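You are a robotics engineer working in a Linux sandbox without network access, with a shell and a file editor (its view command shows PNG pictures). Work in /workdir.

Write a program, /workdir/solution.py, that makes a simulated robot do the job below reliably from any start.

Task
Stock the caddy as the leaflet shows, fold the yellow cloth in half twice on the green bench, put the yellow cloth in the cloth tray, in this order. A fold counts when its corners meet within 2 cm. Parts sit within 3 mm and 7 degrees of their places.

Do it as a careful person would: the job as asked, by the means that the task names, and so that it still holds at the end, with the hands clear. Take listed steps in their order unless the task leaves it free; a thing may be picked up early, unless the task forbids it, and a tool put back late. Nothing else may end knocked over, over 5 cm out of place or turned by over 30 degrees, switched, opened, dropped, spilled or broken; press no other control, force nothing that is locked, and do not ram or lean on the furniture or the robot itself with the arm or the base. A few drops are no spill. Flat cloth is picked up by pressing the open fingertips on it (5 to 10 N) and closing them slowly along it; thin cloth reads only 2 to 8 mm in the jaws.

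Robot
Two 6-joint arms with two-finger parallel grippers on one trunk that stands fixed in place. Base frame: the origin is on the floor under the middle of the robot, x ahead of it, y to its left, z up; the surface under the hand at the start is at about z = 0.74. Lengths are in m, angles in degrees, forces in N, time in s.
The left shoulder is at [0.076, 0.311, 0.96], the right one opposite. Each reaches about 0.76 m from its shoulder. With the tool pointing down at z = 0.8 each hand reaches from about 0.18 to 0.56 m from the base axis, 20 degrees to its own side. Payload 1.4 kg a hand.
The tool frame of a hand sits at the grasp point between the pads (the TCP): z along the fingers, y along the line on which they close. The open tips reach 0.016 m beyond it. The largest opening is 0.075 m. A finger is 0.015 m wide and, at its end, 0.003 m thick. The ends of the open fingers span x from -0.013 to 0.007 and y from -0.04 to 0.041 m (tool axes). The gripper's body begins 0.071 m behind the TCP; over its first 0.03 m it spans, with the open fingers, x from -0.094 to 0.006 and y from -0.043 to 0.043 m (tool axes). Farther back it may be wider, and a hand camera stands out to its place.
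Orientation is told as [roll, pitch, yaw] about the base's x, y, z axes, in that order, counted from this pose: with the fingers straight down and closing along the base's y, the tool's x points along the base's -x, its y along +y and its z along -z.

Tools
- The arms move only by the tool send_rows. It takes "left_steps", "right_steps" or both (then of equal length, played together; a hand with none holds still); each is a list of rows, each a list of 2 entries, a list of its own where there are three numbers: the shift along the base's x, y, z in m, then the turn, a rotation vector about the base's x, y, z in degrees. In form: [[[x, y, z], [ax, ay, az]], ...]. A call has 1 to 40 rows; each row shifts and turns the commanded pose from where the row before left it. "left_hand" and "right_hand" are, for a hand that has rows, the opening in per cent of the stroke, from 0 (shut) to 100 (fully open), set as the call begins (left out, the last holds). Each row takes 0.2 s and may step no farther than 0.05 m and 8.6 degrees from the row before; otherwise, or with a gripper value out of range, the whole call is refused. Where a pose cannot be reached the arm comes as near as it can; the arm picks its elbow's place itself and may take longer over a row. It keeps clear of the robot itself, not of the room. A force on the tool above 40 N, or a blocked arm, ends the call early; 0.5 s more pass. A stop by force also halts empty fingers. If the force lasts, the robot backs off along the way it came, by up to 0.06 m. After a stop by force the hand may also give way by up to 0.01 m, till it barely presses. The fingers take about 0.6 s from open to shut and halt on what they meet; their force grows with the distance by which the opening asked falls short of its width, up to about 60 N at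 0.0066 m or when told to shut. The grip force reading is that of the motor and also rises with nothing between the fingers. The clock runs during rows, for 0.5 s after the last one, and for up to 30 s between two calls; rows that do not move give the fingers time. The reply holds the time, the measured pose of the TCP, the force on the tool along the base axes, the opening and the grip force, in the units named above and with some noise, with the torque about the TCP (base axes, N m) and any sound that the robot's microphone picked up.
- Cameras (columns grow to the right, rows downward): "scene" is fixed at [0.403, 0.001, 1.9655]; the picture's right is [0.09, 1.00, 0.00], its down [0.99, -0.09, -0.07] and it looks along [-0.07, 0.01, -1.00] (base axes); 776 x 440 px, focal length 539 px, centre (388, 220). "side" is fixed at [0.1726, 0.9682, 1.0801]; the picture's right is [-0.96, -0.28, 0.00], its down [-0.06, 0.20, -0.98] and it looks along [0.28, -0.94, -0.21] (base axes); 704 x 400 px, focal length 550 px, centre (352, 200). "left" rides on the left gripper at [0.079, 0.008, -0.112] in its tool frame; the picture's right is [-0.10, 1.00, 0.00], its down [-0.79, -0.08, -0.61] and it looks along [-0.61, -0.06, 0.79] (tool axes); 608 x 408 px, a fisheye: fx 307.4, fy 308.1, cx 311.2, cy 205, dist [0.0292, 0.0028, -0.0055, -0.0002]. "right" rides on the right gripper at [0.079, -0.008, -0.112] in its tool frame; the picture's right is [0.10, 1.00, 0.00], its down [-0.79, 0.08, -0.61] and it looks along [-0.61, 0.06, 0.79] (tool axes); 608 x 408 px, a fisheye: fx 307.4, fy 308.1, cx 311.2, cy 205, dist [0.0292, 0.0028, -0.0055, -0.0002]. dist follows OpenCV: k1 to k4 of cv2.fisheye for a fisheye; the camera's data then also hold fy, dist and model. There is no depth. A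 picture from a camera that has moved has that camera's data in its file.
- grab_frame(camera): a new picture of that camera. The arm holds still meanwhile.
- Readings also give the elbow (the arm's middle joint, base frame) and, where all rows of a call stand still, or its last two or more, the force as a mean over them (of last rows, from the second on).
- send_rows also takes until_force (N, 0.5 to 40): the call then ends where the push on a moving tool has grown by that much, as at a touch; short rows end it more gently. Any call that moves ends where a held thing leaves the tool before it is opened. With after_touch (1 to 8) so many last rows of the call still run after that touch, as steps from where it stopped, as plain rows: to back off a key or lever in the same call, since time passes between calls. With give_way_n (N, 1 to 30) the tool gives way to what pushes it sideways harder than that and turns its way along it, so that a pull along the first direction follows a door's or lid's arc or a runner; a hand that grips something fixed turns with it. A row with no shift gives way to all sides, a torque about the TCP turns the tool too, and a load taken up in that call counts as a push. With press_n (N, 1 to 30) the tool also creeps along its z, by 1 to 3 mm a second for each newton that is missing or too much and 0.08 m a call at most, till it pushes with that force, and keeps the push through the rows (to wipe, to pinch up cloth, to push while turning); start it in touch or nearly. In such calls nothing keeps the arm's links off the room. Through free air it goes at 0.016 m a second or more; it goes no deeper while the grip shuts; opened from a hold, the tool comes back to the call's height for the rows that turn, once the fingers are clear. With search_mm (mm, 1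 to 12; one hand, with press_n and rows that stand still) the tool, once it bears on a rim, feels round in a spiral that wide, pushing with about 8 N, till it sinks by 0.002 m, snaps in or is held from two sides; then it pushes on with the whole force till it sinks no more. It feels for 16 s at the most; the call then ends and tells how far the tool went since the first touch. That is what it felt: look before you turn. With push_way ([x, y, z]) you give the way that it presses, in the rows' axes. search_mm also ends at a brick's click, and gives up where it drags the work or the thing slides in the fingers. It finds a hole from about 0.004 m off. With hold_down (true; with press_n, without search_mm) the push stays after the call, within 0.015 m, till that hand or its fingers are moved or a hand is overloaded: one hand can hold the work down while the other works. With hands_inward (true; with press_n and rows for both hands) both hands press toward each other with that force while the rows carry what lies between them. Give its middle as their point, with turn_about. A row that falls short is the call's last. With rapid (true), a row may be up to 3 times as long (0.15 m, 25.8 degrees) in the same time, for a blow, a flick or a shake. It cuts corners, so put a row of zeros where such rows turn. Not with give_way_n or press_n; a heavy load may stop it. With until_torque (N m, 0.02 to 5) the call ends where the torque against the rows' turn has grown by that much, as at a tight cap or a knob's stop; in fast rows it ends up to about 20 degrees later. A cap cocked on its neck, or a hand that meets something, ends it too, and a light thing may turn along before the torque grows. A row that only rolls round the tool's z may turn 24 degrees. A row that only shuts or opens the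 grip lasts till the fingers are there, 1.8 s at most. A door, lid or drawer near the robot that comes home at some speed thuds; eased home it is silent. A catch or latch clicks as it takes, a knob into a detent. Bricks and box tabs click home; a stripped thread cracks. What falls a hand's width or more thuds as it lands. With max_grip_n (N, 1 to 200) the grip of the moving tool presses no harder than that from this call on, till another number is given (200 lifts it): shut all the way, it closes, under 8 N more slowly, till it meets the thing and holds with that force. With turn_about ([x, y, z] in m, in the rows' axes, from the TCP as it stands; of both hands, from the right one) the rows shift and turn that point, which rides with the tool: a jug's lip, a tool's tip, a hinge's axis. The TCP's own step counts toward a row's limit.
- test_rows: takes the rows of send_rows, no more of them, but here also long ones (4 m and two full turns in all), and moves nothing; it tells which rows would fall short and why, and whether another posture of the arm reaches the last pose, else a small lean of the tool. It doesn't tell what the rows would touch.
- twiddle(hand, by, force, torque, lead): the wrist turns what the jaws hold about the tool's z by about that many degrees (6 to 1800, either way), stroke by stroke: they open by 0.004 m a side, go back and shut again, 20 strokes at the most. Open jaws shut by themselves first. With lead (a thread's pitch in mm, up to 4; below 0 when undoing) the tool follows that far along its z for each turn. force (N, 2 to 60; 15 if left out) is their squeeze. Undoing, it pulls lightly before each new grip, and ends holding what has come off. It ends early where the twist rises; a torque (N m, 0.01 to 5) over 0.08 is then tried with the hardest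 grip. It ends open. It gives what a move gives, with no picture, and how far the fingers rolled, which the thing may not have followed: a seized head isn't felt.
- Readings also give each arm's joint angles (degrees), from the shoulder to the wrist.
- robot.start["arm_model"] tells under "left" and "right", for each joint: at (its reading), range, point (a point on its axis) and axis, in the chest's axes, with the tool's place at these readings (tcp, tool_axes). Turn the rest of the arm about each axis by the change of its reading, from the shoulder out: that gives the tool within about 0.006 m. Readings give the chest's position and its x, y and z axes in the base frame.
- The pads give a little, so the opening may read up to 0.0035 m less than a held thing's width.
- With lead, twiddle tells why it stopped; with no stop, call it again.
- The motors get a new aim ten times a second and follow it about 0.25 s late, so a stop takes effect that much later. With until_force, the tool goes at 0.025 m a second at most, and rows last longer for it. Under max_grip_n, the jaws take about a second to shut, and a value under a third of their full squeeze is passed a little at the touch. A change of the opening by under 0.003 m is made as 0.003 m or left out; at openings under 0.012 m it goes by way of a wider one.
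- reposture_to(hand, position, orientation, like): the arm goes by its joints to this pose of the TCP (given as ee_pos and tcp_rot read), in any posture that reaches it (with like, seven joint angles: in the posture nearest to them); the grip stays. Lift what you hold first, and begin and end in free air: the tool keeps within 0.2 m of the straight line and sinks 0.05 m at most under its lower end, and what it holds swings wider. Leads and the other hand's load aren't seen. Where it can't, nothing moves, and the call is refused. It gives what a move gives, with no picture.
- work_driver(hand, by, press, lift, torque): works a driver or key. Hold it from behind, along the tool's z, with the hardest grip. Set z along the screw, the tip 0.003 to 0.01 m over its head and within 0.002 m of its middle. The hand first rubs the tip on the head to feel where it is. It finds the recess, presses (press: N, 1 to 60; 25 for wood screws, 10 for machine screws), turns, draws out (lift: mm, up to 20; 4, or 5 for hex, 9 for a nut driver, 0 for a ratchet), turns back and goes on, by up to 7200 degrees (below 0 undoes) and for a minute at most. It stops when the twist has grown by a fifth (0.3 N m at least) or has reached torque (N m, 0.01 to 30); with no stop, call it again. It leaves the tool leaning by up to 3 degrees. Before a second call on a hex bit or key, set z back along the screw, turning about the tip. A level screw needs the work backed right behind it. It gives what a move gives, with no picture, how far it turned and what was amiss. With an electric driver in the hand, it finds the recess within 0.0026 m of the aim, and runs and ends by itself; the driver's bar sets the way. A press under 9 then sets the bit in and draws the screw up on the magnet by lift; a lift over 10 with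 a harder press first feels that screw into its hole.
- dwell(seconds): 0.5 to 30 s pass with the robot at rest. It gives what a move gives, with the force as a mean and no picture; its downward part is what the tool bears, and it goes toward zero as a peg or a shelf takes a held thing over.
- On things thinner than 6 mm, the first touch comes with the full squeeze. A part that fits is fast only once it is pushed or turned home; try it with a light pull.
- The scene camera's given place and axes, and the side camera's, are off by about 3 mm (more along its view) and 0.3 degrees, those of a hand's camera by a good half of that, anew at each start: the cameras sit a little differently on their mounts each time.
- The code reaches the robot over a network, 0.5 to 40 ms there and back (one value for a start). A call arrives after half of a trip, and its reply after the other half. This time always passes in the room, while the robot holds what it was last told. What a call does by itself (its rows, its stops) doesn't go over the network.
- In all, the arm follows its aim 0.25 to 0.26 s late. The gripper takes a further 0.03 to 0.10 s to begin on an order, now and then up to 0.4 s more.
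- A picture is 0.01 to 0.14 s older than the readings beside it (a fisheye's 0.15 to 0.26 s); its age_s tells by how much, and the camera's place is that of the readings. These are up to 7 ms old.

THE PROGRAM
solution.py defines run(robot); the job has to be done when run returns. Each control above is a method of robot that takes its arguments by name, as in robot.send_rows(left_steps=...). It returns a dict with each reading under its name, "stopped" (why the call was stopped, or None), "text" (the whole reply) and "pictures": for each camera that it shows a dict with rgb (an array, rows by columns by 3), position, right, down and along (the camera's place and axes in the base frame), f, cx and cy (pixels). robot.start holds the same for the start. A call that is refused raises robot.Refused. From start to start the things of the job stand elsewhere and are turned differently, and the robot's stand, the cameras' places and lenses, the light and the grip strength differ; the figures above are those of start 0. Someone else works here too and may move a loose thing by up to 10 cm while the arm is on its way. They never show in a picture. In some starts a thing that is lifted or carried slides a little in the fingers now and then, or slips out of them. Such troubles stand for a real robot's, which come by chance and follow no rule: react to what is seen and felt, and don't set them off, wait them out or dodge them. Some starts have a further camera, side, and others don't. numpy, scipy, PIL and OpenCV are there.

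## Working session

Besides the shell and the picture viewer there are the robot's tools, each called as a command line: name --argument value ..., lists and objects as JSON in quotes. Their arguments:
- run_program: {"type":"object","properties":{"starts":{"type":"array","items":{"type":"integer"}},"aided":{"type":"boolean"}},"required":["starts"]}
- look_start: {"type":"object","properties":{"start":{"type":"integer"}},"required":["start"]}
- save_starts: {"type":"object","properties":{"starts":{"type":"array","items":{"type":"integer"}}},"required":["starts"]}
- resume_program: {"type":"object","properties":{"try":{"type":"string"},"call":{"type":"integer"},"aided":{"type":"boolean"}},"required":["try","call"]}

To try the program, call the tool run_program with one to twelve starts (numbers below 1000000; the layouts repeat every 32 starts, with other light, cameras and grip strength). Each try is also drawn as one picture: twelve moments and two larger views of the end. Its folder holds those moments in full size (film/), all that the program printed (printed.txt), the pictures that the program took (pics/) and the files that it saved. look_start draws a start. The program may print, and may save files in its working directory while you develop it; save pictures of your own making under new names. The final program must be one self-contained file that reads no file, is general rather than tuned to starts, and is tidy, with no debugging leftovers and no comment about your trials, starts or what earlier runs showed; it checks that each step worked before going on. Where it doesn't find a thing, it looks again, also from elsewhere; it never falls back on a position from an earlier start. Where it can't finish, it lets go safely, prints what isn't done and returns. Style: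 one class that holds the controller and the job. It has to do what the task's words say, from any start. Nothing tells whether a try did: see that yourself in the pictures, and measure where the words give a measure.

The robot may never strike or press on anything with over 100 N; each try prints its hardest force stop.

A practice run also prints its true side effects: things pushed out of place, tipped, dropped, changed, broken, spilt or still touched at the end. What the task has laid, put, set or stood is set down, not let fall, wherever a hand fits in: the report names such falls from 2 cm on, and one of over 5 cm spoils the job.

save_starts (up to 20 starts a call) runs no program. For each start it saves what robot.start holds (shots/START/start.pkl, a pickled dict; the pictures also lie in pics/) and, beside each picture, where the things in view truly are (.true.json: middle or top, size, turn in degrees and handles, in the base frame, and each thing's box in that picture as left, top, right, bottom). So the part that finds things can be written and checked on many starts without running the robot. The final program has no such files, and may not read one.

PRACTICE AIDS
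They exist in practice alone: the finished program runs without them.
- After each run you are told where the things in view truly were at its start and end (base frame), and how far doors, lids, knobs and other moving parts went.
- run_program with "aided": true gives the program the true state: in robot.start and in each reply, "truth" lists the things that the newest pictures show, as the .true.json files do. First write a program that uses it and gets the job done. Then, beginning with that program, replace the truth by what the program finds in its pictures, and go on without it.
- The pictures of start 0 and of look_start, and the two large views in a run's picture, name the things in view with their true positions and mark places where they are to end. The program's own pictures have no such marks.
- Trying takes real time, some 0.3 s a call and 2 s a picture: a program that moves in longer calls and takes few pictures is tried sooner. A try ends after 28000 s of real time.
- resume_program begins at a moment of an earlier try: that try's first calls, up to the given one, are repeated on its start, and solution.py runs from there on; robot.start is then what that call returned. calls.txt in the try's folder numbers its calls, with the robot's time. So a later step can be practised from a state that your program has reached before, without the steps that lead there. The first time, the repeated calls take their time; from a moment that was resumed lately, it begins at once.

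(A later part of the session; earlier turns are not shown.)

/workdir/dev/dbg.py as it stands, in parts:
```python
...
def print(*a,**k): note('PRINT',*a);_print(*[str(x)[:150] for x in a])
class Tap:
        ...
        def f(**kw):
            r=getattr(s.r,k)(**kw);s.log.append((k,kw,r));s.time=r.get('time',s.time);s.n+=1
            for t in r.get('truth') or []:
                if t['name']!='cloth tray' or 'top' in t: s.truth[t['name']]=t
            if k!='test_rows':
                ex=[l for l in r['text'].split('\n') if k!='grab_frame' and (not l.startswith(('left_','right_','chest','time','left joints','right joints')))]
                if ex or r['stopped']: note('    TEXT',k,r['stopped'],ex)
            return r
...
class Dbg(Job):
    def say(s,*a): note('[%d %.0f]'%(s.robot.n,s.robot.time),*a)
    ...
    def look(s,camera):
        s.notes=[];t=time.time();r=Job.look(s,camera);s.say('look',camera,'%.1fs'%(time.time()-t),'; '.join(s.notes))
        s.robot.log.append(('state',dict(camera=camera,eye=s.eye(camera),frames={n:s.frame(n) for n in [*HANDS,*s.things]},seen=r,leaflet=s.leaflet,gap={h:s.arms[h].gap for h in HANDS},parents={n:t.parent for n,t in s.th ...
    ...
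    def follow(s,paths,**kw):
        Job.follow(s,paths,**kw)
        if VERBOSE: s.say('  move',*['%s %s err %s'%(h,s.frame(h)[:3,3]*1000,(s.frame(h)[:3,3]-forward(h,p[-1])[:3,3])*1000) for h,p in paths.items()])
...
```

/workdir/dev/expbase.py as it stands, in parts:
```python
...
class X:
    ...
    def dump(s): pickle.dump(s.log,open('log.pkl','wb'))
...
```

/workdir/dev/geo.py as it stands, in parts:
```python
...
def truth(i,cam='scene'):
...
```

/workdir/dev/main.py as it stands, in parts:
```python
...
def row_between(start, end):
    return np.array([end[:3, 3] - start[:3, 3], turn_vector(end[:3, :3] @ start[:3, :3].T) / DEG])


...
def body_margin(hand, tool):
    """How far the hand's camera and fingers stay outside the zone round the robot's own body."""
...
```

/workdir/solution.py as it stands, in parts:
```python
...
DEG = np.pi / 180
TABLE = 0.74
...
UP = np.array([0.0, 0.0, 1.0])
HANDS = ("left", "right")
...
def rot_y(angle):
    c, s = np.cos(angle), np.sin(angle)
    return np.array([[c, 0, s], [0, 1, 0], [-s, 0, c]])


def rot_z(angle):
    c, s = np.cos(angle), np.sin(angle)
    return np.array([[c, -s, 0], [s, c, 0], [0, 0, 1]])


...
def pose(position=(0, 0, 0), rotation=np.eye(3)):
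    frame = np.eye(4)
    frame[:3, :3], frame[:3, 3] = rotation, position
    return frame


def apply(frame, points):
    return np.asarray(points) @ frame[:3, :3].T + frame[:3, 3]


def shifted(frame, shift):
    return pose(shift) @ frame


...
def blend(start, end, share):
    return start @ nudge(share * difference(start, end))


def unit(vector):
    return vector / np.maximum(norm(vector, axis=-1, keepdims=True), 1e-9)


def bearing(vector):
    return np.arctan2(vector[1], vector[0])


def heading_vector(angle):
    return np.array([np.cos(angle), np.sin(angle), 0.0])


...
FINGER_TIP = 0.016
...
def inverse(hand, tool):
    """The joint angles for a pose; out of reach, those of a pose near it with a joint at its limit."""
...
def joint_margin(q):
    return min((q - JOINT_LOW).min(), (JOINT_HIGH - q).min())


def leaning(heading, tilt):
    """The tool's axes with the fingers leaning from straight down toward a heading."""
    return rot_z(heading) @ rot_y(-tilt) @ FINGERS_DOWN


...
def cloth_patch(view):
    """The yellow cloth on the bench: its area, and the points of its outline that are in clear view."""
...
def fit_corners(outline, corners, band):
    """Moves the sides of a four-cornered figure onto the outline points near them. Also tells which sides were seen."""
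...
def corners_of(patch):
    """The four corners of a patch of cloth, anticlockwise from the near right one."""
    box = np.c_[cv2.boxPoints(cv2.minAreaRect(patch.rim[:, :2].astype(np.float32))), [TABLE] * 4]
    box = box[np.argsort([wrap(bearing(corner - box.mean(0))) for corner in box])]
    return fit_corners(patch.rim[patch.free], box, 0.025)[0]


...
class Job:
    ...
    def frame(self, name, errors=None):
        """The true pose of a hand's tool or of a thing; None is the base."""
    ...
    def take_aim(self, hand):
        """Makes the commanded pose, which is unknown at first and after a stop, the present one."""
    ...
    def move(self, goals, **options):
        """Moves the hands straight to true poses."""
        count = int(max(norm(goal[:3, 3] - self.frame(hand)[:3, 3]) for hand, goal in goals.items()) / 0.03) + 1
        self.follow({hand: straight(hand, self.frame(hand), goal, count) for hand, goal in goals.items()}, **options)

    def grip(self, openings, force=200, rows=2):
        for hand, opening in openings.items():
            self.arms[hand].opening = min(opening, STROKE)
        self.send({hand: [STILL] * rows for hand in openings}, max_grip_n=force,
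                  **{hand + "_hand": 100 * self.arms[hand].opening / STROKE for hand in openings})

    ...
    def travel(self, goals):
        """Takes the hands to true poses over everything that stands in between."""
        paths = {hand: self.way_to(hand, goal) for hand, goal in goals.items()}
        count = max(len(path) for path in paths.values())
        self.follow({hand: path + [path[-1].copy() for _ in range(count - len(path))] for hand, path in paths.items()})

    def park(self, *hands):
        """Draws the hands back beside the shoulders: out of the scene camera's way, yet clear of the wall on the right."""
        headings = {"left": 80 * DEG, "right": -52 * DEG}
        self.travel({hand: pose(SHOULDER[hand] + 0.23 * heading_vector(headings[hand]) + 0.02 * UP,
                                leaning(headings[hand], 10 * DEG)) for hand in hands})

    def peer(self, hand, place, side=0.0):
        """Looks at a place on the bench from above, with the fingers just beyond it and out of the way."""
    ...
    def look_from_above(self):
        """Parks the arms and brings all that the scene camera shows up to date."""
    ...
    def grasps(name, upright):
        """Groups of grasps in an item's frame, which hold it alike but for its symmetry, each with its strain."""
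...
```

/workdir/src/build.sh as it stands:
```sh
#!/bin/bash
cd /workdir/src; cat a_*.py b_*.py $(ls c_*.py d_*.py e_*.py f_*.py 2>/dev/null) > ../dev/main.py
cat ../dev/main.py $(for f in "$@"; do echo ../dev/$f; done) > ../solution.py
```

```bash
cd /workdir/dev; cat > x3.py <<'E'
import geo_stub if False else None
E
cat > x3.py <<'E'
TIP=FINGER_TIP*UP
def tip_pose(p,R): return pose(p-R@TIP,R)
def cl(j,tag):
    t=j.robot.truth.get('yellow cloth');c=np.array(t['own_corners'])*1000
    j.say('CLOTH',tag,c.tolist(),'top',t.get('top_z'),'open',t.get('lies_open'));return c
def pics(j,*cams):
    for c in cams:
        try: j.robot.grab_frame(camera=c)
        except Exception as e: pass
def pinch(j,goals,force=7):
    j.move({h:shifted(g,.008*UP) for h,g in goals.items()},pace=.015)
    j.move(goals,pace=.006,push=(-force*UP,TIP),settle=2)
    j.say('pressed',*[(h,apply(j.frame(h),TIP)*1000,(apply(j.frame(h),TIP)-apply(g,TIP))*1000,j.arms[h].force) for h,g in goals.items()])
    pics(j,*goals)
    j.grip({h:0 for h in goals},force=6,rows=12)
    j.say('closed',*[(h,(apply(j.frame(h),TIP)-apply(g,TIP))*1000,j.arms[h].force,j.arms[h].gap*1000) for h,g in goals.items()])
    j.grip({h:0 for h in goals},force=200,rows=2)
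    j.say('firm',*[(h,j.arms[h].gap*1000) for h in goals])
def carry(j,frames,grasps,**k):
    j.follow({h:[inverse(h,f@g) for f in frames] for h,g in grasps.items()},**k)
    j.say('carry',*[(h,apply(j.frame(h),TIP)*1000,(apply(j.frame(h),TIP)-apply(frames[-1]@g,TIP))*1000,'m%.0f'%(min(joint_margin(inverse(h,f@g)) for f in frames)/DEG),j.arms[h].force,round(j.arms[h].gap*1000,1)) for h,g in grasps.items()])
def layd(j,F,grasps,end,yaw,roll,drag,rel,H=.165):
    up=shifted(F,H*UP);top=pose(end+drag*heading_vector(yaw)+H*UP,rot_z(yaw)@rot_y(-roll))
    carry(j,[blend(F,up,k/6) for k in range(1,7)],grasps,pace=.025)
    pics(j,'scene','side');cl(j,'lifted')
    carry(j,[blend(up,top,k/5) for k in range(1,6)],grasps,pace=.025,settle=3)
    low=shifted(top,-drag*heading_vector(yaw)-(H-rel)*UP)
    carry(j,[blend(top,low,k/8) for k in range(1,9)],grasps,pace=.015)
    pics(j,'scene','side',*grasps);cl(j,'laid')
    j.grip({h:.03 for h in grasps},rows=3)
    pics(j,*grasps)
    carry(j,[shifted(low,k*.03*UP) for k in range(1,4)],grasps,pace=.02)
    pics(j,'side',*grasps)
VAR={(419,-131):dict(op=.04,roll=0,op2=.04),(424,-10):dict(op=.03,roll=20,op2=.05),(396,-133):dict(op=.05,roll=20,op2=.06),(367,-72):dict(op=.04,roll=20,op2=.075),(404,-94):dict(op=.025,roll=30,op2=.03),(430,-77):dict(op=.04,roll=30,op2=.05,f=10)}
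def experiment(j):
    for h in HANDS: j.take_aim(h)
    j.look_from_above()
    c=cl(j,'start');V=VAR[min(VAR,key=lambda k:norm(c.mean(0)[:2]-k))];j.say(V)
    C=corners_of(cloth_patch(j.view))
    for side in (.3,-.3): j.peer('left',j.frame('caddy')[:3,3],side)
    for side in (.4,-.4,0): j.peer('right',j.frame('tray')[:3,3],side)
    def goals():
        out={}
        for h,(a,b) in dict(right=(0,1),left=(2,3)).items():
            inw=np.cross(UP,unit(C[b]-C[a]));p=(C[a]+C[b])/2+.03*inw
            for t in range(0,40,5):
                out[h]=tip_pose(p,leaning(bearing(inw),t*DEG))
                if joint_margin(inverse(h,shifted(out[h],.06*UP)))>6*DEG: break
        return out
    j.grip({h:V['op'] for h in HANDS})
    j.travel({h:shifted(g,.07*UP) for h,g in goals().items()})
    G={}
    for h in HANDS:
        j.look(h);C,seen=fit_corners((lambda p:p.rim[p.free])(cloth_patch(j.view)),C,.015);G[h]=goals()[h];j.say(h,(C*1000).round().tolist(),seen)
    cl(j,'hover')
    pinch(j,G,V.get('f',7));pics(j,'scene',*HANDS);cl(j,'pinched')
    tips={h:apply(j.frame(h),TIP)*(1,1,0)+TABLE*UP for h in HANDS}
    F=pose((tips['left']+tips['right'])/2,rot_z(bearing(tips['left']-tips['right'])-np.pi/2))
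    gr={h:inv(F)@tip_pose(tips[h],j.frame(h)[:3,:3]) for h in HANDS}
    layd(j,F,gr,np.array([.31,F[1,3],TABLE]),0,V['roll']*DEG,.18,.008)
    j.park(*HANDS);j.look('scene');c=cl(j,'FOLD1');print('F1',V,(c[0]-c[3])[:2],(c[1]-c[2])[:2],(c[0]-c[1])[:2],(c[3]-c[2])[:2])
    C=corners_of(cloth_patch(j.view));j.say((C*1000).round().tolist(),norm(C-np.roll(C,-1,0),axis=1)*1000)
    h='right'
    def goal():
        ax=unit(C[2]+C[3]-C[0]-C[1]);return tip_pose(C.mean(0),leaning(bearing(ax)-np.pi/2,5*DEG))
    j.grip({h:V['op2']});j.travel({h:shifted(goal(),.07*UP)})
    j.look(h);C,seen=fit_corners((lambda p:p.rim[p.free])(cloth_patch(j.view)),C,.015);j.say(h,(C*1000).round().tolist(),seen)
    pinch(j,{h:goal()},V.get('f',7));pics(j,'scene',h);cl(j,'pinched')
    tip=apply(j.frame(h),TIP)*(1,1,0)+TABLE*UP;yaw=bearing(C[2]+C[3]-C[0]-C[1]);F=pose(tip,rot_z(yaw))
    layd(j,F,{h:inv(F)@tip_pose(tip,j.frame(h)[:3,:3])},tip-.09*heading_vector(yaw),yaw,V['roll']*DEG,.18,.008)
    j.park(h);j.look('scene');c=cl(j,'FOLD2');print('F2',(c-c.mean(0))[:,:2].round().tolist(),max(norm(a-b) for a in c for b in c))
    C=corners_of(cloth_patch(j.view));j.say((C*1000).round().tolist(),norm(C-np.roll(C,-1,0),axis=1)*1000)
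    j.peer(h,C.mean(0))
E
cd ../src; ./build.sh dbg.py x3.py; python -c "import ast;ast.parse(open('/workdir/solution.py').read())"
```

```text
(no output)
```

run_program --starts '[0,4,8,11,14,30]' --aided true

```text
start 0: the program ran to its end; ended at 33 s after 18 calls; force stops 0; side effects: none; picture: runs/014_start0/film.png
truly, at the start (base frame, m): caddy middle [0.508, 0.238, 0.757], turned 108.0 degrees; blue tissue pack middle [0.32, 0.267, 0.775], turned -176.0 degrees; red air blower middle [0.333, 0.189, 0.797], turned 102.0 degrees; dropper bottle middle [0.339, 0.366, 0.787], turned -124.0 degrees; purple inspection torch middle [0.305, 0.123, 0.775], turned 41.0 degrees; swab tube middle [0.27, 0.195, 0.779], turned -106.0 degrees; finger cot jar middle [0.382, 0.081, 0.77], turned 83.0 degrees; yellow cloth middle [0.419, -0.131, 0.742], its own corners [[0.257, 0.002, 0.741], [0.287, -0.293, 0.741], [0.579, -0.248, 0.741], [0.553, 0.018, 0.741]], 95% lying open; green bench top [0.58, -0.1, 0.74], turned 90.0 degrees; cloth tray top [0.423, -0.43, 0.744], turned 53.0 degrees
truly, at the end (base frame, m): caddy middle [0.508, 0.238, 0.757], turned 108.0 degrees; blue tissue pack middle [0.32, 0.267, 0.775], turned -176.0 degrees; red air blower middle [0.333, 0.189, 0.797], turned 102.0 degrees; dropper bottle middle [0.339, 0.366, 0.787], turned -124.0 degrees; purple inspection torch middle [0.305, 0.123, 0.775], turned 41.0 degrees; swab tube middle [0.27, 0.195, 0.779], turned -106.0 degrees; finger cot jar middle [0.382, 0.081, 0.77], turned 83.0 degrees; yellow cloth middle [0.419, -0.131, 0.742], its own corners [[0.257, 0.002, 0.741], [0.287, -0.293, 0.741], [0.579, -0.248, 0.741], [0.553, 0.018, 0.741]],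 95% lying open; green bench top [0.58, -0.1, 0.74], turned 90.0 degrees; cloth tray top [0.423, -0.43, 0.744], turned 53.0 degrees; cloth tray middle [0.423, -0.43, 0.751], turned -127.0 degrees; caddy leaflet middle [0.743, 0.067, 0.873], turned -96.0 degrees
EXC RuntimeError('right hand out of reach, approached as far as the arm can: row 18 (row 18: the arm would meet the other arm; short by 0.01 m and 5.0 degrees)')

start 4: the program ran to its end; ended at 33 s after 18 calls; force stops 0; side effects: none; picture: runs/014_start4/film.png
truly, at the start (base frame, m): caddy middle [0.514, 0.438, 0.757], turned -3.0 degrees; blue tissue pack middle [0.454, 0.251, 0.775], turned -17.0 degrees; red air blower middle [0.327, 0.332, 0.797], turned 31.0 degrees; dropper bottle middle [0.518, 0.169, 0.787], turned -161.0 degrees; purple inspection torch middle [0.428, 0.158, 0.775], turned 25.0 degrees; swab tube middle [0.255, 0.394, 0.779], turned -43.0 degrees; finger cot jar middle [0.316, 0.225, 0.77], turned -89.0 degrees; yellow cloth middle [0.423, -0.01, 0.742], its own corners [[0.243, 0.095, 0.741], [0.319, -0.191, 0.741], [0.6, -0.101, 0.741], [0.533, 0.156, 0.741]], 95% lying open; green bench top [0.58, 0.0, 0.74], turned 90.0 degrees; cloth tray top [0.521, -0.318, 0.744], turned 107.0 degrees; cloth tray middle [0.521, -0.318, 0.751], turned -73.0 degrees
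truly, at the end (base frame, m): caddy middle [0.514, 0.438, 0.757], turned -3.0 degrees; blue tissue pack middle [0.454, 0.251, 0.775], turned -17.0 degrees; red air blower middle [0.327, 0.332, 0.797], turned 31.0 degrees; dropper bottle middle [0.518, 0.169, 0.787], turned -161.0 degrees; purple inspection torch middle [0.428, 0.158, 0.775], turned 25.0 degrees; swab tube middle [0.255, 0.394, 0.779], turned -43.0 degrees; finger cot jar middle [0.316, 0.225, 0.77], turned -89.0 degrees; yellow cloth middle [0.423, -0.01, 0.742], its own corners [[0.243, 0.095, 0.741], [0.319, -0.191, 0.741], [0.6, -0.101, 0.741], [0.533, 0.156, 0.741]], 95% lying open; green bench top [0.58, 0.0, 0.74], turned 90.0 degrees; cloth tray top [0.521, -0.318, 0.744], turned 107.0 degrees; cloth tray middle [0.521, -0.318, 0.751], turned -73.0 degrees; caddy leaflet middle [0.799, 0.137, 0.873], turned -76.0 degrees
EXC RuntimeError('right hand out of reach, approached as far as the arm can: row 25 (row 25: the arm would meet the other arm; short by 0.004 m and 2.0 degrees)')

start 8: the program ran to its end; ended at 31 s after 18 calls; force stops 0; side effects: none; picture: runs/014_start8/film.png
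truly, at the start (base frame, m): caddy middle [0.455, 0.276, 0.757], turned 70.0 degrees; blue tissue pack middle [0.415, 0.441, 0.775], turned -5.0 degrees; red air blower middle [0.292, 0.154, 0.797], turned -24.0 degrees; dropper bottle middle [0.242, 0.404, 0.787], turned -74.0 degrees; purple inspection torch middle [0.251, 0.333, 0.775], turned 140.0 degrees; swab tube middle [0.225, 0.268, 0.779], turned -17.0 degrees; finger cot jar middle [0.218, 0.076, 0.77], turned -155.0 degrees; yellow cloth middle [0.395, -0.133, 0.742], its own corners [[0.248, 0.016, 0.741], [0.247, -0.28, 0.741], [0.542, -0.266, 0.741], [0.544, 0.001, 0.741]], 95% lying open; green bench top [0.58, -0.1, 0.74], turned 90.0 degrees; cloth tray top [0.405, -0.456, 0.744], turned 105.0 degrees; cloth tray middle [0.405, -0.456, 0.751], turned -75.0 degrees
truly, at the end (base frame, m): caddy middle [0.455, 0.276, 0.757], turned 70.0 degrees; blue tissue pack middle [0.415, 0.441, 0.775], turned -5.0 degrees; red air blower middle [0.292, 0.154, 0.797], turned -24.0 degrees; dropper bottle middle [0.242, 0.404, 0.787], turned -74.0 degrees; purple inspection torch middle [0.251, 0.333, 0.775], turned 140.0 degrees; swab tube middle [0.225, 0.268, 0.779], turned -17.0 degrees; finger cot jar middle [0.218, 0.076, 0.77], turned -155.0 degrees; yellow cloth middle [0.395, -0.133, 0.742], its own corners [[0.248, 0.016, 0.741], [0.247, -0.28, 0.741], [0.542, -0.266, 0.741], [0.544, 0.001, 0.741]], 95% lying open; green bench top [0.58, -0.1, 0.74], turned 90.0 degrees; cloth tray top [0.405, -0.456, 0.744], turned 105.0 degrees; cloth tray middle [0.405, -0.456, 0.751], turned -75.0 degrees; caddy leaflet middle [0.79, 0.124, 0.873], turned -97.0 degrees
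EXC RuntimeError('right hand out of reach, approached as far as the arm can: row 16 (row 16: the arm would meet the other arm; short by 0.005 m and 2.0 degrees)')

start 11: the program ran to its end; ended at 30 s after 18 calls; force stops 0; side effects: none; picture: runs/014_start11/film.png
truly, at the start (base frame, m): caddy middle [0.518, 0.249, 0.757], turned 16.0 degrees; blue tissue pack middle [0.299, 0.14, 0.775], turned 164.0 degrees; red air blower middle [0.365, 0.498, 0.797], turned -30.0 degrees; dropper bottle middle [0.332, 0.357, 0.787], turned -63.0 degrees; purple inspection torch middle [0.276, 0.27, 0.775], turned -53.0 degrees; swab tube middle [0.24, 0.374, 0.779], turned 165.0 degrees; finger cot jar middle [0.23, 0.152, 0.77], turned -124.0 degrees; yellow cloth middle [0.367, -0.073, 0.742], its own corners [[0.244, 0.096, 0.741], [0.198, -0.196, 0.741], [0.492, -0.227, 0.741], [0.535, 0.037, 0.741]], 95% lying open; green bench top [0.58, -0.05, 0.74], turned 90.0 degrees; cloth tray top [0.447, -0.349, 0.744], turned 97.0 degrees; cloth tray middle [0.447, -0.349, 0.751], turned -83.0 degrees
truly, at the end (base frame, m): caddy middle [0.518, 0.249, 0.757], turned 16.0 degrees; blue tissue pack middle [0.299, 0.14, 0.775], turned 164.0 degrees; red air blower middle [0.365, 0.498, 0.797], turned -30.0 degrees; dropper bottle middle [0.332, 0.357, 0.787], turned -63.0 degrees; purple inspection torch middle [0.276, 0.27, 0.775], turned -53.0 degrees; swab tube middle [0.24, 0.374, 0.779], turned 165.0 degrees; finger cot jar middle [0.23, 0.152, 0.77], turned -124.0 degrees; yellow cloth middle [0.367, -0.073, 0.742], its own corners [[0.244, 0.096, 0.741], [0.198, -0.196, 0.741], [0.492, -0.227, 0.741], [0.535, 0.037, 0.741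]], 95% lying open; green bench top [0.58, -0.05, 0.74], turned 90.0 degrees; cloth tray top [0.447, -0.349, 0.744], turned 97.0 degrees; cloth tray middle [0.447, -0.349, 0.751], turned -83.0 degrees; caddy leaflet middle [0.803, 0.142, 0.873], turned -90.0 degrees
EXC RuntimeError('stopped in row 12 (left hand): the arm was blocked (arm near the other arm); the commanded pose is now the measured one')

start 14: the program ran to its end; ended at 33 s after 18 calls; force stops 0; side effects: none; picture: runs/014_start14/film.png
truly, at the start (base frame, m): caddy middle [0.517, 0.257, 0.757], turned -89.0 degrees; blue tissue pack middle [0.62, 0.305, 0.775], turned -173.0 degrees; red air blower middle [0.326, 0.262, 0.797], turned -105.0 degrees; dropper bottle middle [0.591, 0.411, 0.787], turned 138.0 degrees; purple inspection torch middle [0.287, 0.13, 0.775], turned 112.0 degrees; swab tube middle [0.396, 0.433, 0.779], turned -114.0 degrees; finger cot jar middle [0.405, 0.121, 0.77], turned -171.0 degrees; yellow cloth middle [0.404, -0.094, 0.742], its own corners [[0.257, 0.055, 0.741], [0.256, -0.241, 0.741], [0.551, -0.227, 0.741], [0.553, 0.04, 0.741]], 95% lying open; green bench top [0.63, -0.05, 0.74], turned 90.0 degrees; cloth tray top [0.527, -0.392, 0.744], turned 97.0 degrees
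truly, at the end (base frame, m): caddy middle [0.517, 0.257, 0.757], turned -89.0 degrees; blue tissue pack middle [0.62, 0.305, 0.775], turned -173.0 degrees; red air blower middle [0.326, 0.262, 0.797], turned -105.0 degrees; dropper bottle middle [0.591, 0.411, 0.787], turned 138.0 degrees; purple inspection torch middle [0.287, 0.13, 0.775], turned 112.0 degrees; swab tube middle [0.396, 0.433, 0.779], turned -114.0 degrees; finger cot jar middle [0.405, 0.121, 0.77], turned -171.0 degrees; yellow cloth middle [0.404, -0.094, 0.742], its own corners [[0.257, 0.055, 0.741], [0.256, -0.241, 0.741], [0.551, -0.227, 0.741], [0.553, 0.04, 0.741]], 95% lying open; green bench top [0.63, -0.05, 0.74], turned 90.0 degrees; cloth tray top [0.527, -0.392, 0.744], turned 97.0 degrees; cloth tray middle [0.527, -0.392, 0.751], turned -83.0 degrees; caddy leaflet middle [0.784, 0.167, 0.873], turned -90.0 degrees
EXC RuntimeError('right hand out of reach, approached as far as the arm can: row 14 (row 14: the arm would meet the other arm; short by 0.004 m and 2.0 degrees)')

start 30: the program ran to its end; ended at 33 s after 18 calls; force stops 0; side effects: none; picture: runs/014_start30/film.png
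truly, at the start (base frame, m): caddy middle [0.586, 0.253, 0.757], turned 161.0 degrees; blue tissue pack middle [0.433, 0.232, 0.775], turned 40.0 degrees; red air blower middle [0.292, 0.263, 0.797], turned -15.0 degrees; dropper bottle middle [0.401, 0.319, 0.787], turned 9.0 degrees; purple inspection torch middle [0.482, 0.127, 0.775], turned 157.0 degrees; swab tube middle [0.454, 0.436, 0.779], turned -170.0 degrees; finger cot jar middle [0.283, 0.085, 0.77], turned 82.0 degrees; yellow cloth middle [0.429, -0.078, 0.742], its own corners [[0.261, 0.047, 0.741], [0.305, -0.246, 0.741], [0.595, -0.187, 0.741], [0.556, 0.077, 0.741]], 95% lying open; green bench top [0.63, -0.05, 0.74], turned 90.0 degrees; cloth tray top [0.562, -0.362, 0.744], turned 79.0 degrees; cloth tray middle [0.562, -0.362, 0.751], turned -101.0 degrees
truly, at the end (base frame, m): caddy middle [0.586, 0.253, 0.757], turned 161.0 degrees; blue tissue pack middle [0.433, 0.232, 0.775], turned 40.0 degrees; red air blower middle [0.292, 0.263, 0.797], turned -15.0 degrees; dropper bottle middle [0.401, 0.319, 0.787], turned 9.0 degrees; purple inspection torch middle [0.482, 0.127, 0.775], turned 157.0 degrees; swab tube middle [0.454, 0.436, 0.779], turned -170.0 degrees; finger cot jar middle [0.283, 0.085, 0.77], turned 82.0 degrees; yellow cloth middle [0.429, -0.078, 0.742], its own corners [[0.261, 0.047, 0.741], [0.305, -0.246, 0.741], [0.595, -0.187, 0.741], [0.556, 0.077, 0.741]], 95% lying open; green bench top [0.63, -0.05, 0.74], turned 90.0 degrees; cloth tray top [0.562, -0.362, 0.744], turned 79.0 degrees; cloth tray middle [0.562, -0.362, 0.751], turned -101.0 degrees; caddy leaflet middle [0.824, 0.117, 0.873], turned -87.0 degrees
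EXC RuntimeError('right hand out of reach, approached as far as the arm can: row 16 (row 16: the arm would meet the other arm; short by 0.004 m and 2.0 degrees)')
```

```bash
cd /workdir; tail -5 runs/014_start4/calls.txt | cut -c1-300; ls runs/014_start4/film; python - <<'E'
import cv2,glob,numpy as np
a=[cv2.imread(sorted(glob.glob(f'runs/014_start{s}/film/*'))[-1]) for s in (4,11)]
print(a[0].shape);cv2.imwrite('v/a.png',np.hstack([cv2.resize(x,(640,363)) for x in a]))
E
```

```text
14 24.7 s grab_frame
15 26.3 s send_rows
16 31.9 s send_rows
17 32.6 s reposture_to
18 33.4 s reposture_to
00_0s.png
01_6s.png
02_6s.png
03_6s.png
04_14s.png
05_14s.png
06_20s.png
07_20s.png
08_26s.png
09_32s.png
10_32s.png
11_33s.png
(400, 640, 3)
```

View /workdir/v/a.png

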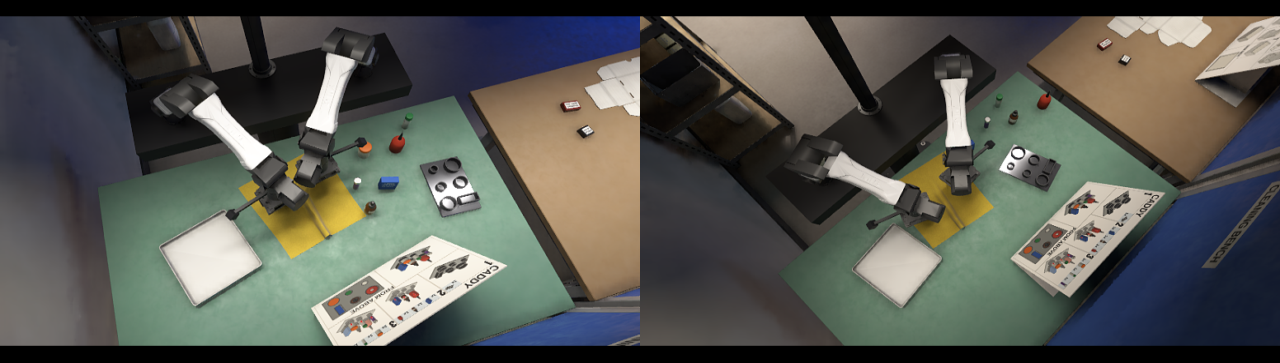

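```bash
cd /workdir/dev; python - <<'E'
s=open('x3.py').read()
s=s.replace("range(0,40,5)","range(15,40,5)").replace("+.03*inw","+.02*inw")
s=s.replace("""    j.travel({h:shifted(g,.07*UP) for h,g in goals().items()})
""","""    j.park(*HANDS)
    j.travel({h:shifted(g,.15*UP+np.array([0,.04 if h=='left' else -.04,0])) for h,g in goals().items()})
    if V.get('map'): armmap(j)
    j.move({h:shifted(g,.07*UP) for h,g in goals().items()})
""")
s=s.replace("(419,-131):dict(op=.04,roll=0,op2=.04)","(419,-131):dict(op=.04,roll=0,op2=.04,map=1)")
s=s.replace("def experiment(j):","""def armmap(j):
    rng=np.random.default_rng(0);res=[]
    while len(res)<160:
        c=np.array([rng.uniform(.3,.5),rng.uniform(-.15,.1),rng.choice([.77,.9])]);a=rng.uniform(-25,25)*DEG;rows={};P={}
        for h,s in (('left',1),('right',-1)):
            R=rot_z(a)@rot_y(-rng.uniform(0,25)*DEG)@leaning(-s*rng.choice([90,90,45,0])*DEG,rng.uniform(-5,30)*DEG)
            P[h]=[pose(c+s*d*rot_z(a)[:,1],R) for d in np.linspace(.17,.03,29)]
        if min(min(joint_margin(inverse(h,p)),body_margin(h,p)) for h in HANDS for p in P[h][::7])<.01: continue
        for h in HANDS:
            w=[blend(j.arms[h].aim,P[h][0],k/4) for k in range(5)]+P[h][1:];rows[h+'_steps']=[row_between(x,y).tolist() for x,y in zip(w,w[1:])]
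        try: r=j.robot.r.test_rows(**rows)
        except Exception as e: continue
        res.append((P,r['text']))
    pickle.dump(res,open('arms.pkl','wb'))
def experiment(j):""")
open('x3.py','w').write(s)
E
cd ../src; ./build.sh dbg.py x3.py
```

```text
(no output)
```

run_program --starts '[0,4,8,14]' --aided true

```text
start 0: the program ran to its end; ended at 117 s after 235 calls; force stops 0; side effects: none; picture: runs/015_start0/film.png
truly, at the start (base frame, m): caddy middle [0.508, 0.238, 0.757], turned 108.0 degrees; blue tissue pack middle [0.32, 0.267, 0.775], turned -176.0 degrees; red air blower middle [0.333, 0.189, 0.797], turned 102.0 degrees; dropper bottle middle [0.339, 0.366, 0.787], turned -124.0 degrees; purple inspection torch middle [0.305, 0.123, 0.775], turned 41.0 degrees; swab tube middle [0.27, 0.195, 0.779], turned -106.0 degrees; finger cot jar middle [0.382, 0.081, 0.77], turned 83.0 degrees; yellow cloth middle [0.419, -0.131, 0.742], its own corners [[0.257, 0.002, 0.741], [0.287, -0.293, 0.741], [0.579, -0.248, 0.741], [0.553, 0.018, 0.741]], 95% lying open; green bench top [0.58, -0.1, 0.74], turned 90.0 degrees; cloth tray top [0.423, -0.43, 0.744], turned 53.0 degrees
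truly, at the end (base frame, m): caddy middle [0.508, 0.238, 0.757], turned 108.0 degrees; blue tissue pack middle [0.32, 0.267, 0.775], turned -176.0 degrees; red air blower middle [0.333, 0.189, 0.797], turned 102.0 degrees; dropper bottle middle [0.339, 0.366, 0.787], turned -124.0 degrees; purple inspection torch middle [0.305, 0.123, 0.775], turned 41.0 degrees; swab tube middle [0.27, 0.195, 0.779], turned -106.0 degrees; finger cot jar middle [0.382, 0.081, 0.77], turned 83.0 degrees; yellow cloth middle [0.395, -0.163, 0.745], its own corners [[0.481, -0.108, 0.741], [0.464, -0.106, 0.741], [0.481, -0.119, 0.741], [0.483, -0.105, 0.743]], 26% lying open; green bench top [0.58, -0.1, 0.74], turned 90.0 degrees; cloth tray top [0.423, -0.43, 0.744], turned 53.0 degrees; cloth tray middle [0.423, -0.43, 0.751], turned -127.0 degrees; caddy leaflet middle [0.743, 0.067, 0.873], turned -96.0 degrees
F1 {'op': 0.04, 'roll': 0, 'op2': 0.04, 'map': 1} [-1.  0.] [-7.  1.] [ 23. 293.] [ 17. 294.]
F2 [[4.0, 2.0], [-13.0, 4.0], [4.0, -10.0], [6.0, 4.0]] 21.400934559032695

start 4: the program ran to its end; ended at 112 s after 75 calls; force stops 0; side effects: none; picture: runs/015_start4/film.png
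truly, at the start (base frame, m): caddy middle [0.514, 0.438, 0.757], turned -3.0 degrees; blue tissue pack middle [0.454, 0.251, 0.775], turned -17.0 degrees; red air blower middle [0.327, 0.332, 0.797], turned 31.0 degrees; dropper bottle middle [0.518, 0.169, 0.787], turned -161.0 degrees; purple inspection torch middle [0.428, 0.158, 0.775], turned 25.0 degrees; swab tube middle [0.255, 0.394, 0.779], turned -43.0 degrees; finger cot jar middle [0.316, 0.225, 0.77], turned -89.0 degrees; yellow cloth middle [0.423, -0.01, 0.742], its own corners [[0.243, 0.095, 0.741], [0.319, -0.191, 0.741], [0.6, -0.101, 0.741], [0.533, 0.156, 0.741]], 95% lying open; green bench top [0.58, 0.0, 0.74], turned 90.0 degrees; cloth tray top [0.521, -0.318, 0.744], turned 107.0 degrees; cloth tray middle [0.521, -0.318, 0.751], turned -73.0 degrees
truly, at the end (base frame, m): caddy middle [0.514, 0.438, 0.757], turned -3.0 degrees; blue tissue pack middle [0.454, 0.251, 0.775], turned -17.0 degrees; red air blower middle [0.327, 0.332, 0.797], turned 31.0 degrees; dropper bottle middle [0.518, 0.169, 0.787], turned -161.0 degrees; purple inspection torch middle [0.428, 0.158, 0.775], turned 25.0 degrees; swab tube middle [0.255, 0.394, 0.779], turned -43.0 degrees; finger cot jar middle [0.316, 0.225, 0.77], turned -89.0 degrees; yellow cloth middle [0.377, -0.014, 0.755], its own corners [[0.382, 0.135, 0.741], [0.381, -0.097, 0.742], [0.436, 0.0, 0.744], [0.429, 0.029, 0.741]], 27% lying open; green bench top [0.58, 0.0, 0.74], turned 90.0 degrees; cloth tray top [0.521, -0.318, 0.744], turned 107.0 degrees; cloth tray middle [0.521, -0.318, 0.751], turned -73.0 degrees
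F1 {'op': 0.03, 'roll': 20, 'op2': 0.05} [-48.  38.] [33. 41.] [-60. 293.] [ 21. 296.]
F2 [[-25.0, 118.0], [-26.0, -114.0], [29.0, -17.0], [22.0, 12.0]] 232.00431030478723

start 8: the program ran to its end; ended at 109 s after 75 calls; force stops 0; side effects: none; picture: runs/015_start8/film.png
truly, at the start (base frame, m): caddy middle [0.455, 0.276, 0.757], turned 70.0 degrees; blue tissue pack middle [0.415, 0.441, 0.775], turned -5.0 degrees; red air blower middle [0.292, 0.154, 0.797], turned -24.0 degrees; dropper bottle middle [0.242, 0.404, 0.787], turned -74.0 degrees; purple inspection torch middle [0.251, 0.333, 0.775], turned 140.0 degrees; swab tube middle [0.225, 0.268, 0.779], turned -17.0 degrees; finger cot jar middle [0.218, 0.076, 0.77], turned -155.0 degrees; yellow cloth middle [0.395, -0.133, 0.742], its own corners [[0.248, 0.016, 0.741], [0.247, -0.28, 0.741], [0.542, -0.266, 0.741], [0.544, 0.001, 0.741]], 95% lying open; green bench top [0.58, -0.1, 0.74], turned 90.0 degrees; cloth tray top [0.405, -0.456, 0.744], turned 105.0 degrees; cloth tray middle [0.405, -0.456, 0.751], turned -75.0 degrees
truly, at the end (base frame, m): caddy middle [0.455, 0.276, 0.757], turned 70.0 degrees; blue tissue pack middle [0.415, 0.441, 0.775], turned -5.0 degrees; red air blower middle [0.292, 0.154, 0.797], turned -24.0 degrees; dropper bottle middle [0.242, 0.404, 0.787], turned -74.0 degrees; purple inspection torch middle [0.251, 0.333, 0.775], turned 140.0 degrees; swab tube middle [0.225, 0.268, 0.779], turned -17.0 degrees; finger cot jar middle [0.218, 0.076, 0.77], turned -155.0 degrees; yellow cloth middle [0.377, -0.174, 0.745], its own corners [[0.429, -0.084, 0.741], [0.434, -0.121, 0.75], [0.45, -0.114, 0.741], [0.447,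 -0.098, 0.752]], 28% lying open; green bench top [0.58, -0.1, 0.74], turned 90.0 degrees; cloth tray top [0.405, -0.456, 0.744], turned 105.0 degrees; cloth tray middle [0.405, -0.456, 0.751], turned -75.0 degrees
F1 {'op': 0.05, 'roll': 20, 'op2': 0.06} [-1.  2.] [-21.  16.] [ 21. 284.] [  1. 298.]
F2 [[-11.0, 20.0], [-6.0, -17.0], [10.0, -10.0], [7.0, 6.0]] 38.40572873934304

start 14: the program ran to its end; ended at 55 s after 33 calls; force stops 0; side effects: ck cloth is still touched; picture: runs/015_start14/film.png
truly, at the start (base frame, m): caddy middle [0.517, 0.257, 0.757], turned -89.0 degrees; blue tissue pack middle [0.62, 0.305, 0.775], turned -173.0 degrees; red air blower middle [0.326, 0.262, 0.797], turned -105.0 degrees; dropper bottle middle [0.591, 0.411, 0.787], turned 138.0 degrees; purple inspection torch middle [0.287, 0.13, 0.775], turned 112.0 degrees; swab tube middle [0.396, 0.433, 0.779], turned -114.0 degrees; finger cot jar middle [0.405, 0.121, 0.77], turned -171.0 degrees; yellow cloth middle [0.404, -0.094, 0.742], its own corners [[0.257, 0.055, 0.741], [0.256, -0.241, 0.741], [0.551, -0.227, 0.741], [0.553, 0.04, 0.741]], 95% lying open; green bench top [0.63, -0.05, 0.74], turned 90.0 degrees; cloth tray top [0.527, -0.392, 0.744], turned 97.0 degrees
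truly, at the end (base frame, m): caddy middle [0.517, 0.257, 0.757], turned -89.0 degrees; blue tissue pack middle [0.62, 0.305, 0.775], turned -173.0 degrees; red air blower middle [0.326, 0.262, 0.797], turned -105.0 degrees; dropper bottle middle [0.591, 0.411, 0.787], turned 138.0 degrees; purple inspection torch middle [0.287, 0.13, 0.775], turned 112.0 degrees; swab tube middle [0.396, 0.433, 0.779], turned -114.0 degrees; finger cot jar middle [0.405, 0.121, 0.77], turned -171.0 degrees; yellow cloth middle [0.401, -0.106, 0.745], its own corners [[0.253, 0.044, 0.741], [0.28, -0.255, 0.741], [0.519, -0.265, 0.741], [0.551, 0.033, 0.741]], 92% lying open; green bench top [0.63, -0.05, 0.74], turned 90.0 degrees; cloth tray top [0.527, -0.392, 0.744], turned 97.0 degrees; cloth tray middle [0.527, -0.392, 0.751], turned -83.0 degrees; caddy leaflet middle [0.784, 0.167, 0.873], turned -90.0 degrees
EXC RuntimeError('stopped in row 5 (left hand): the held thing left the tool; the commanded pose is now the measured one')
```

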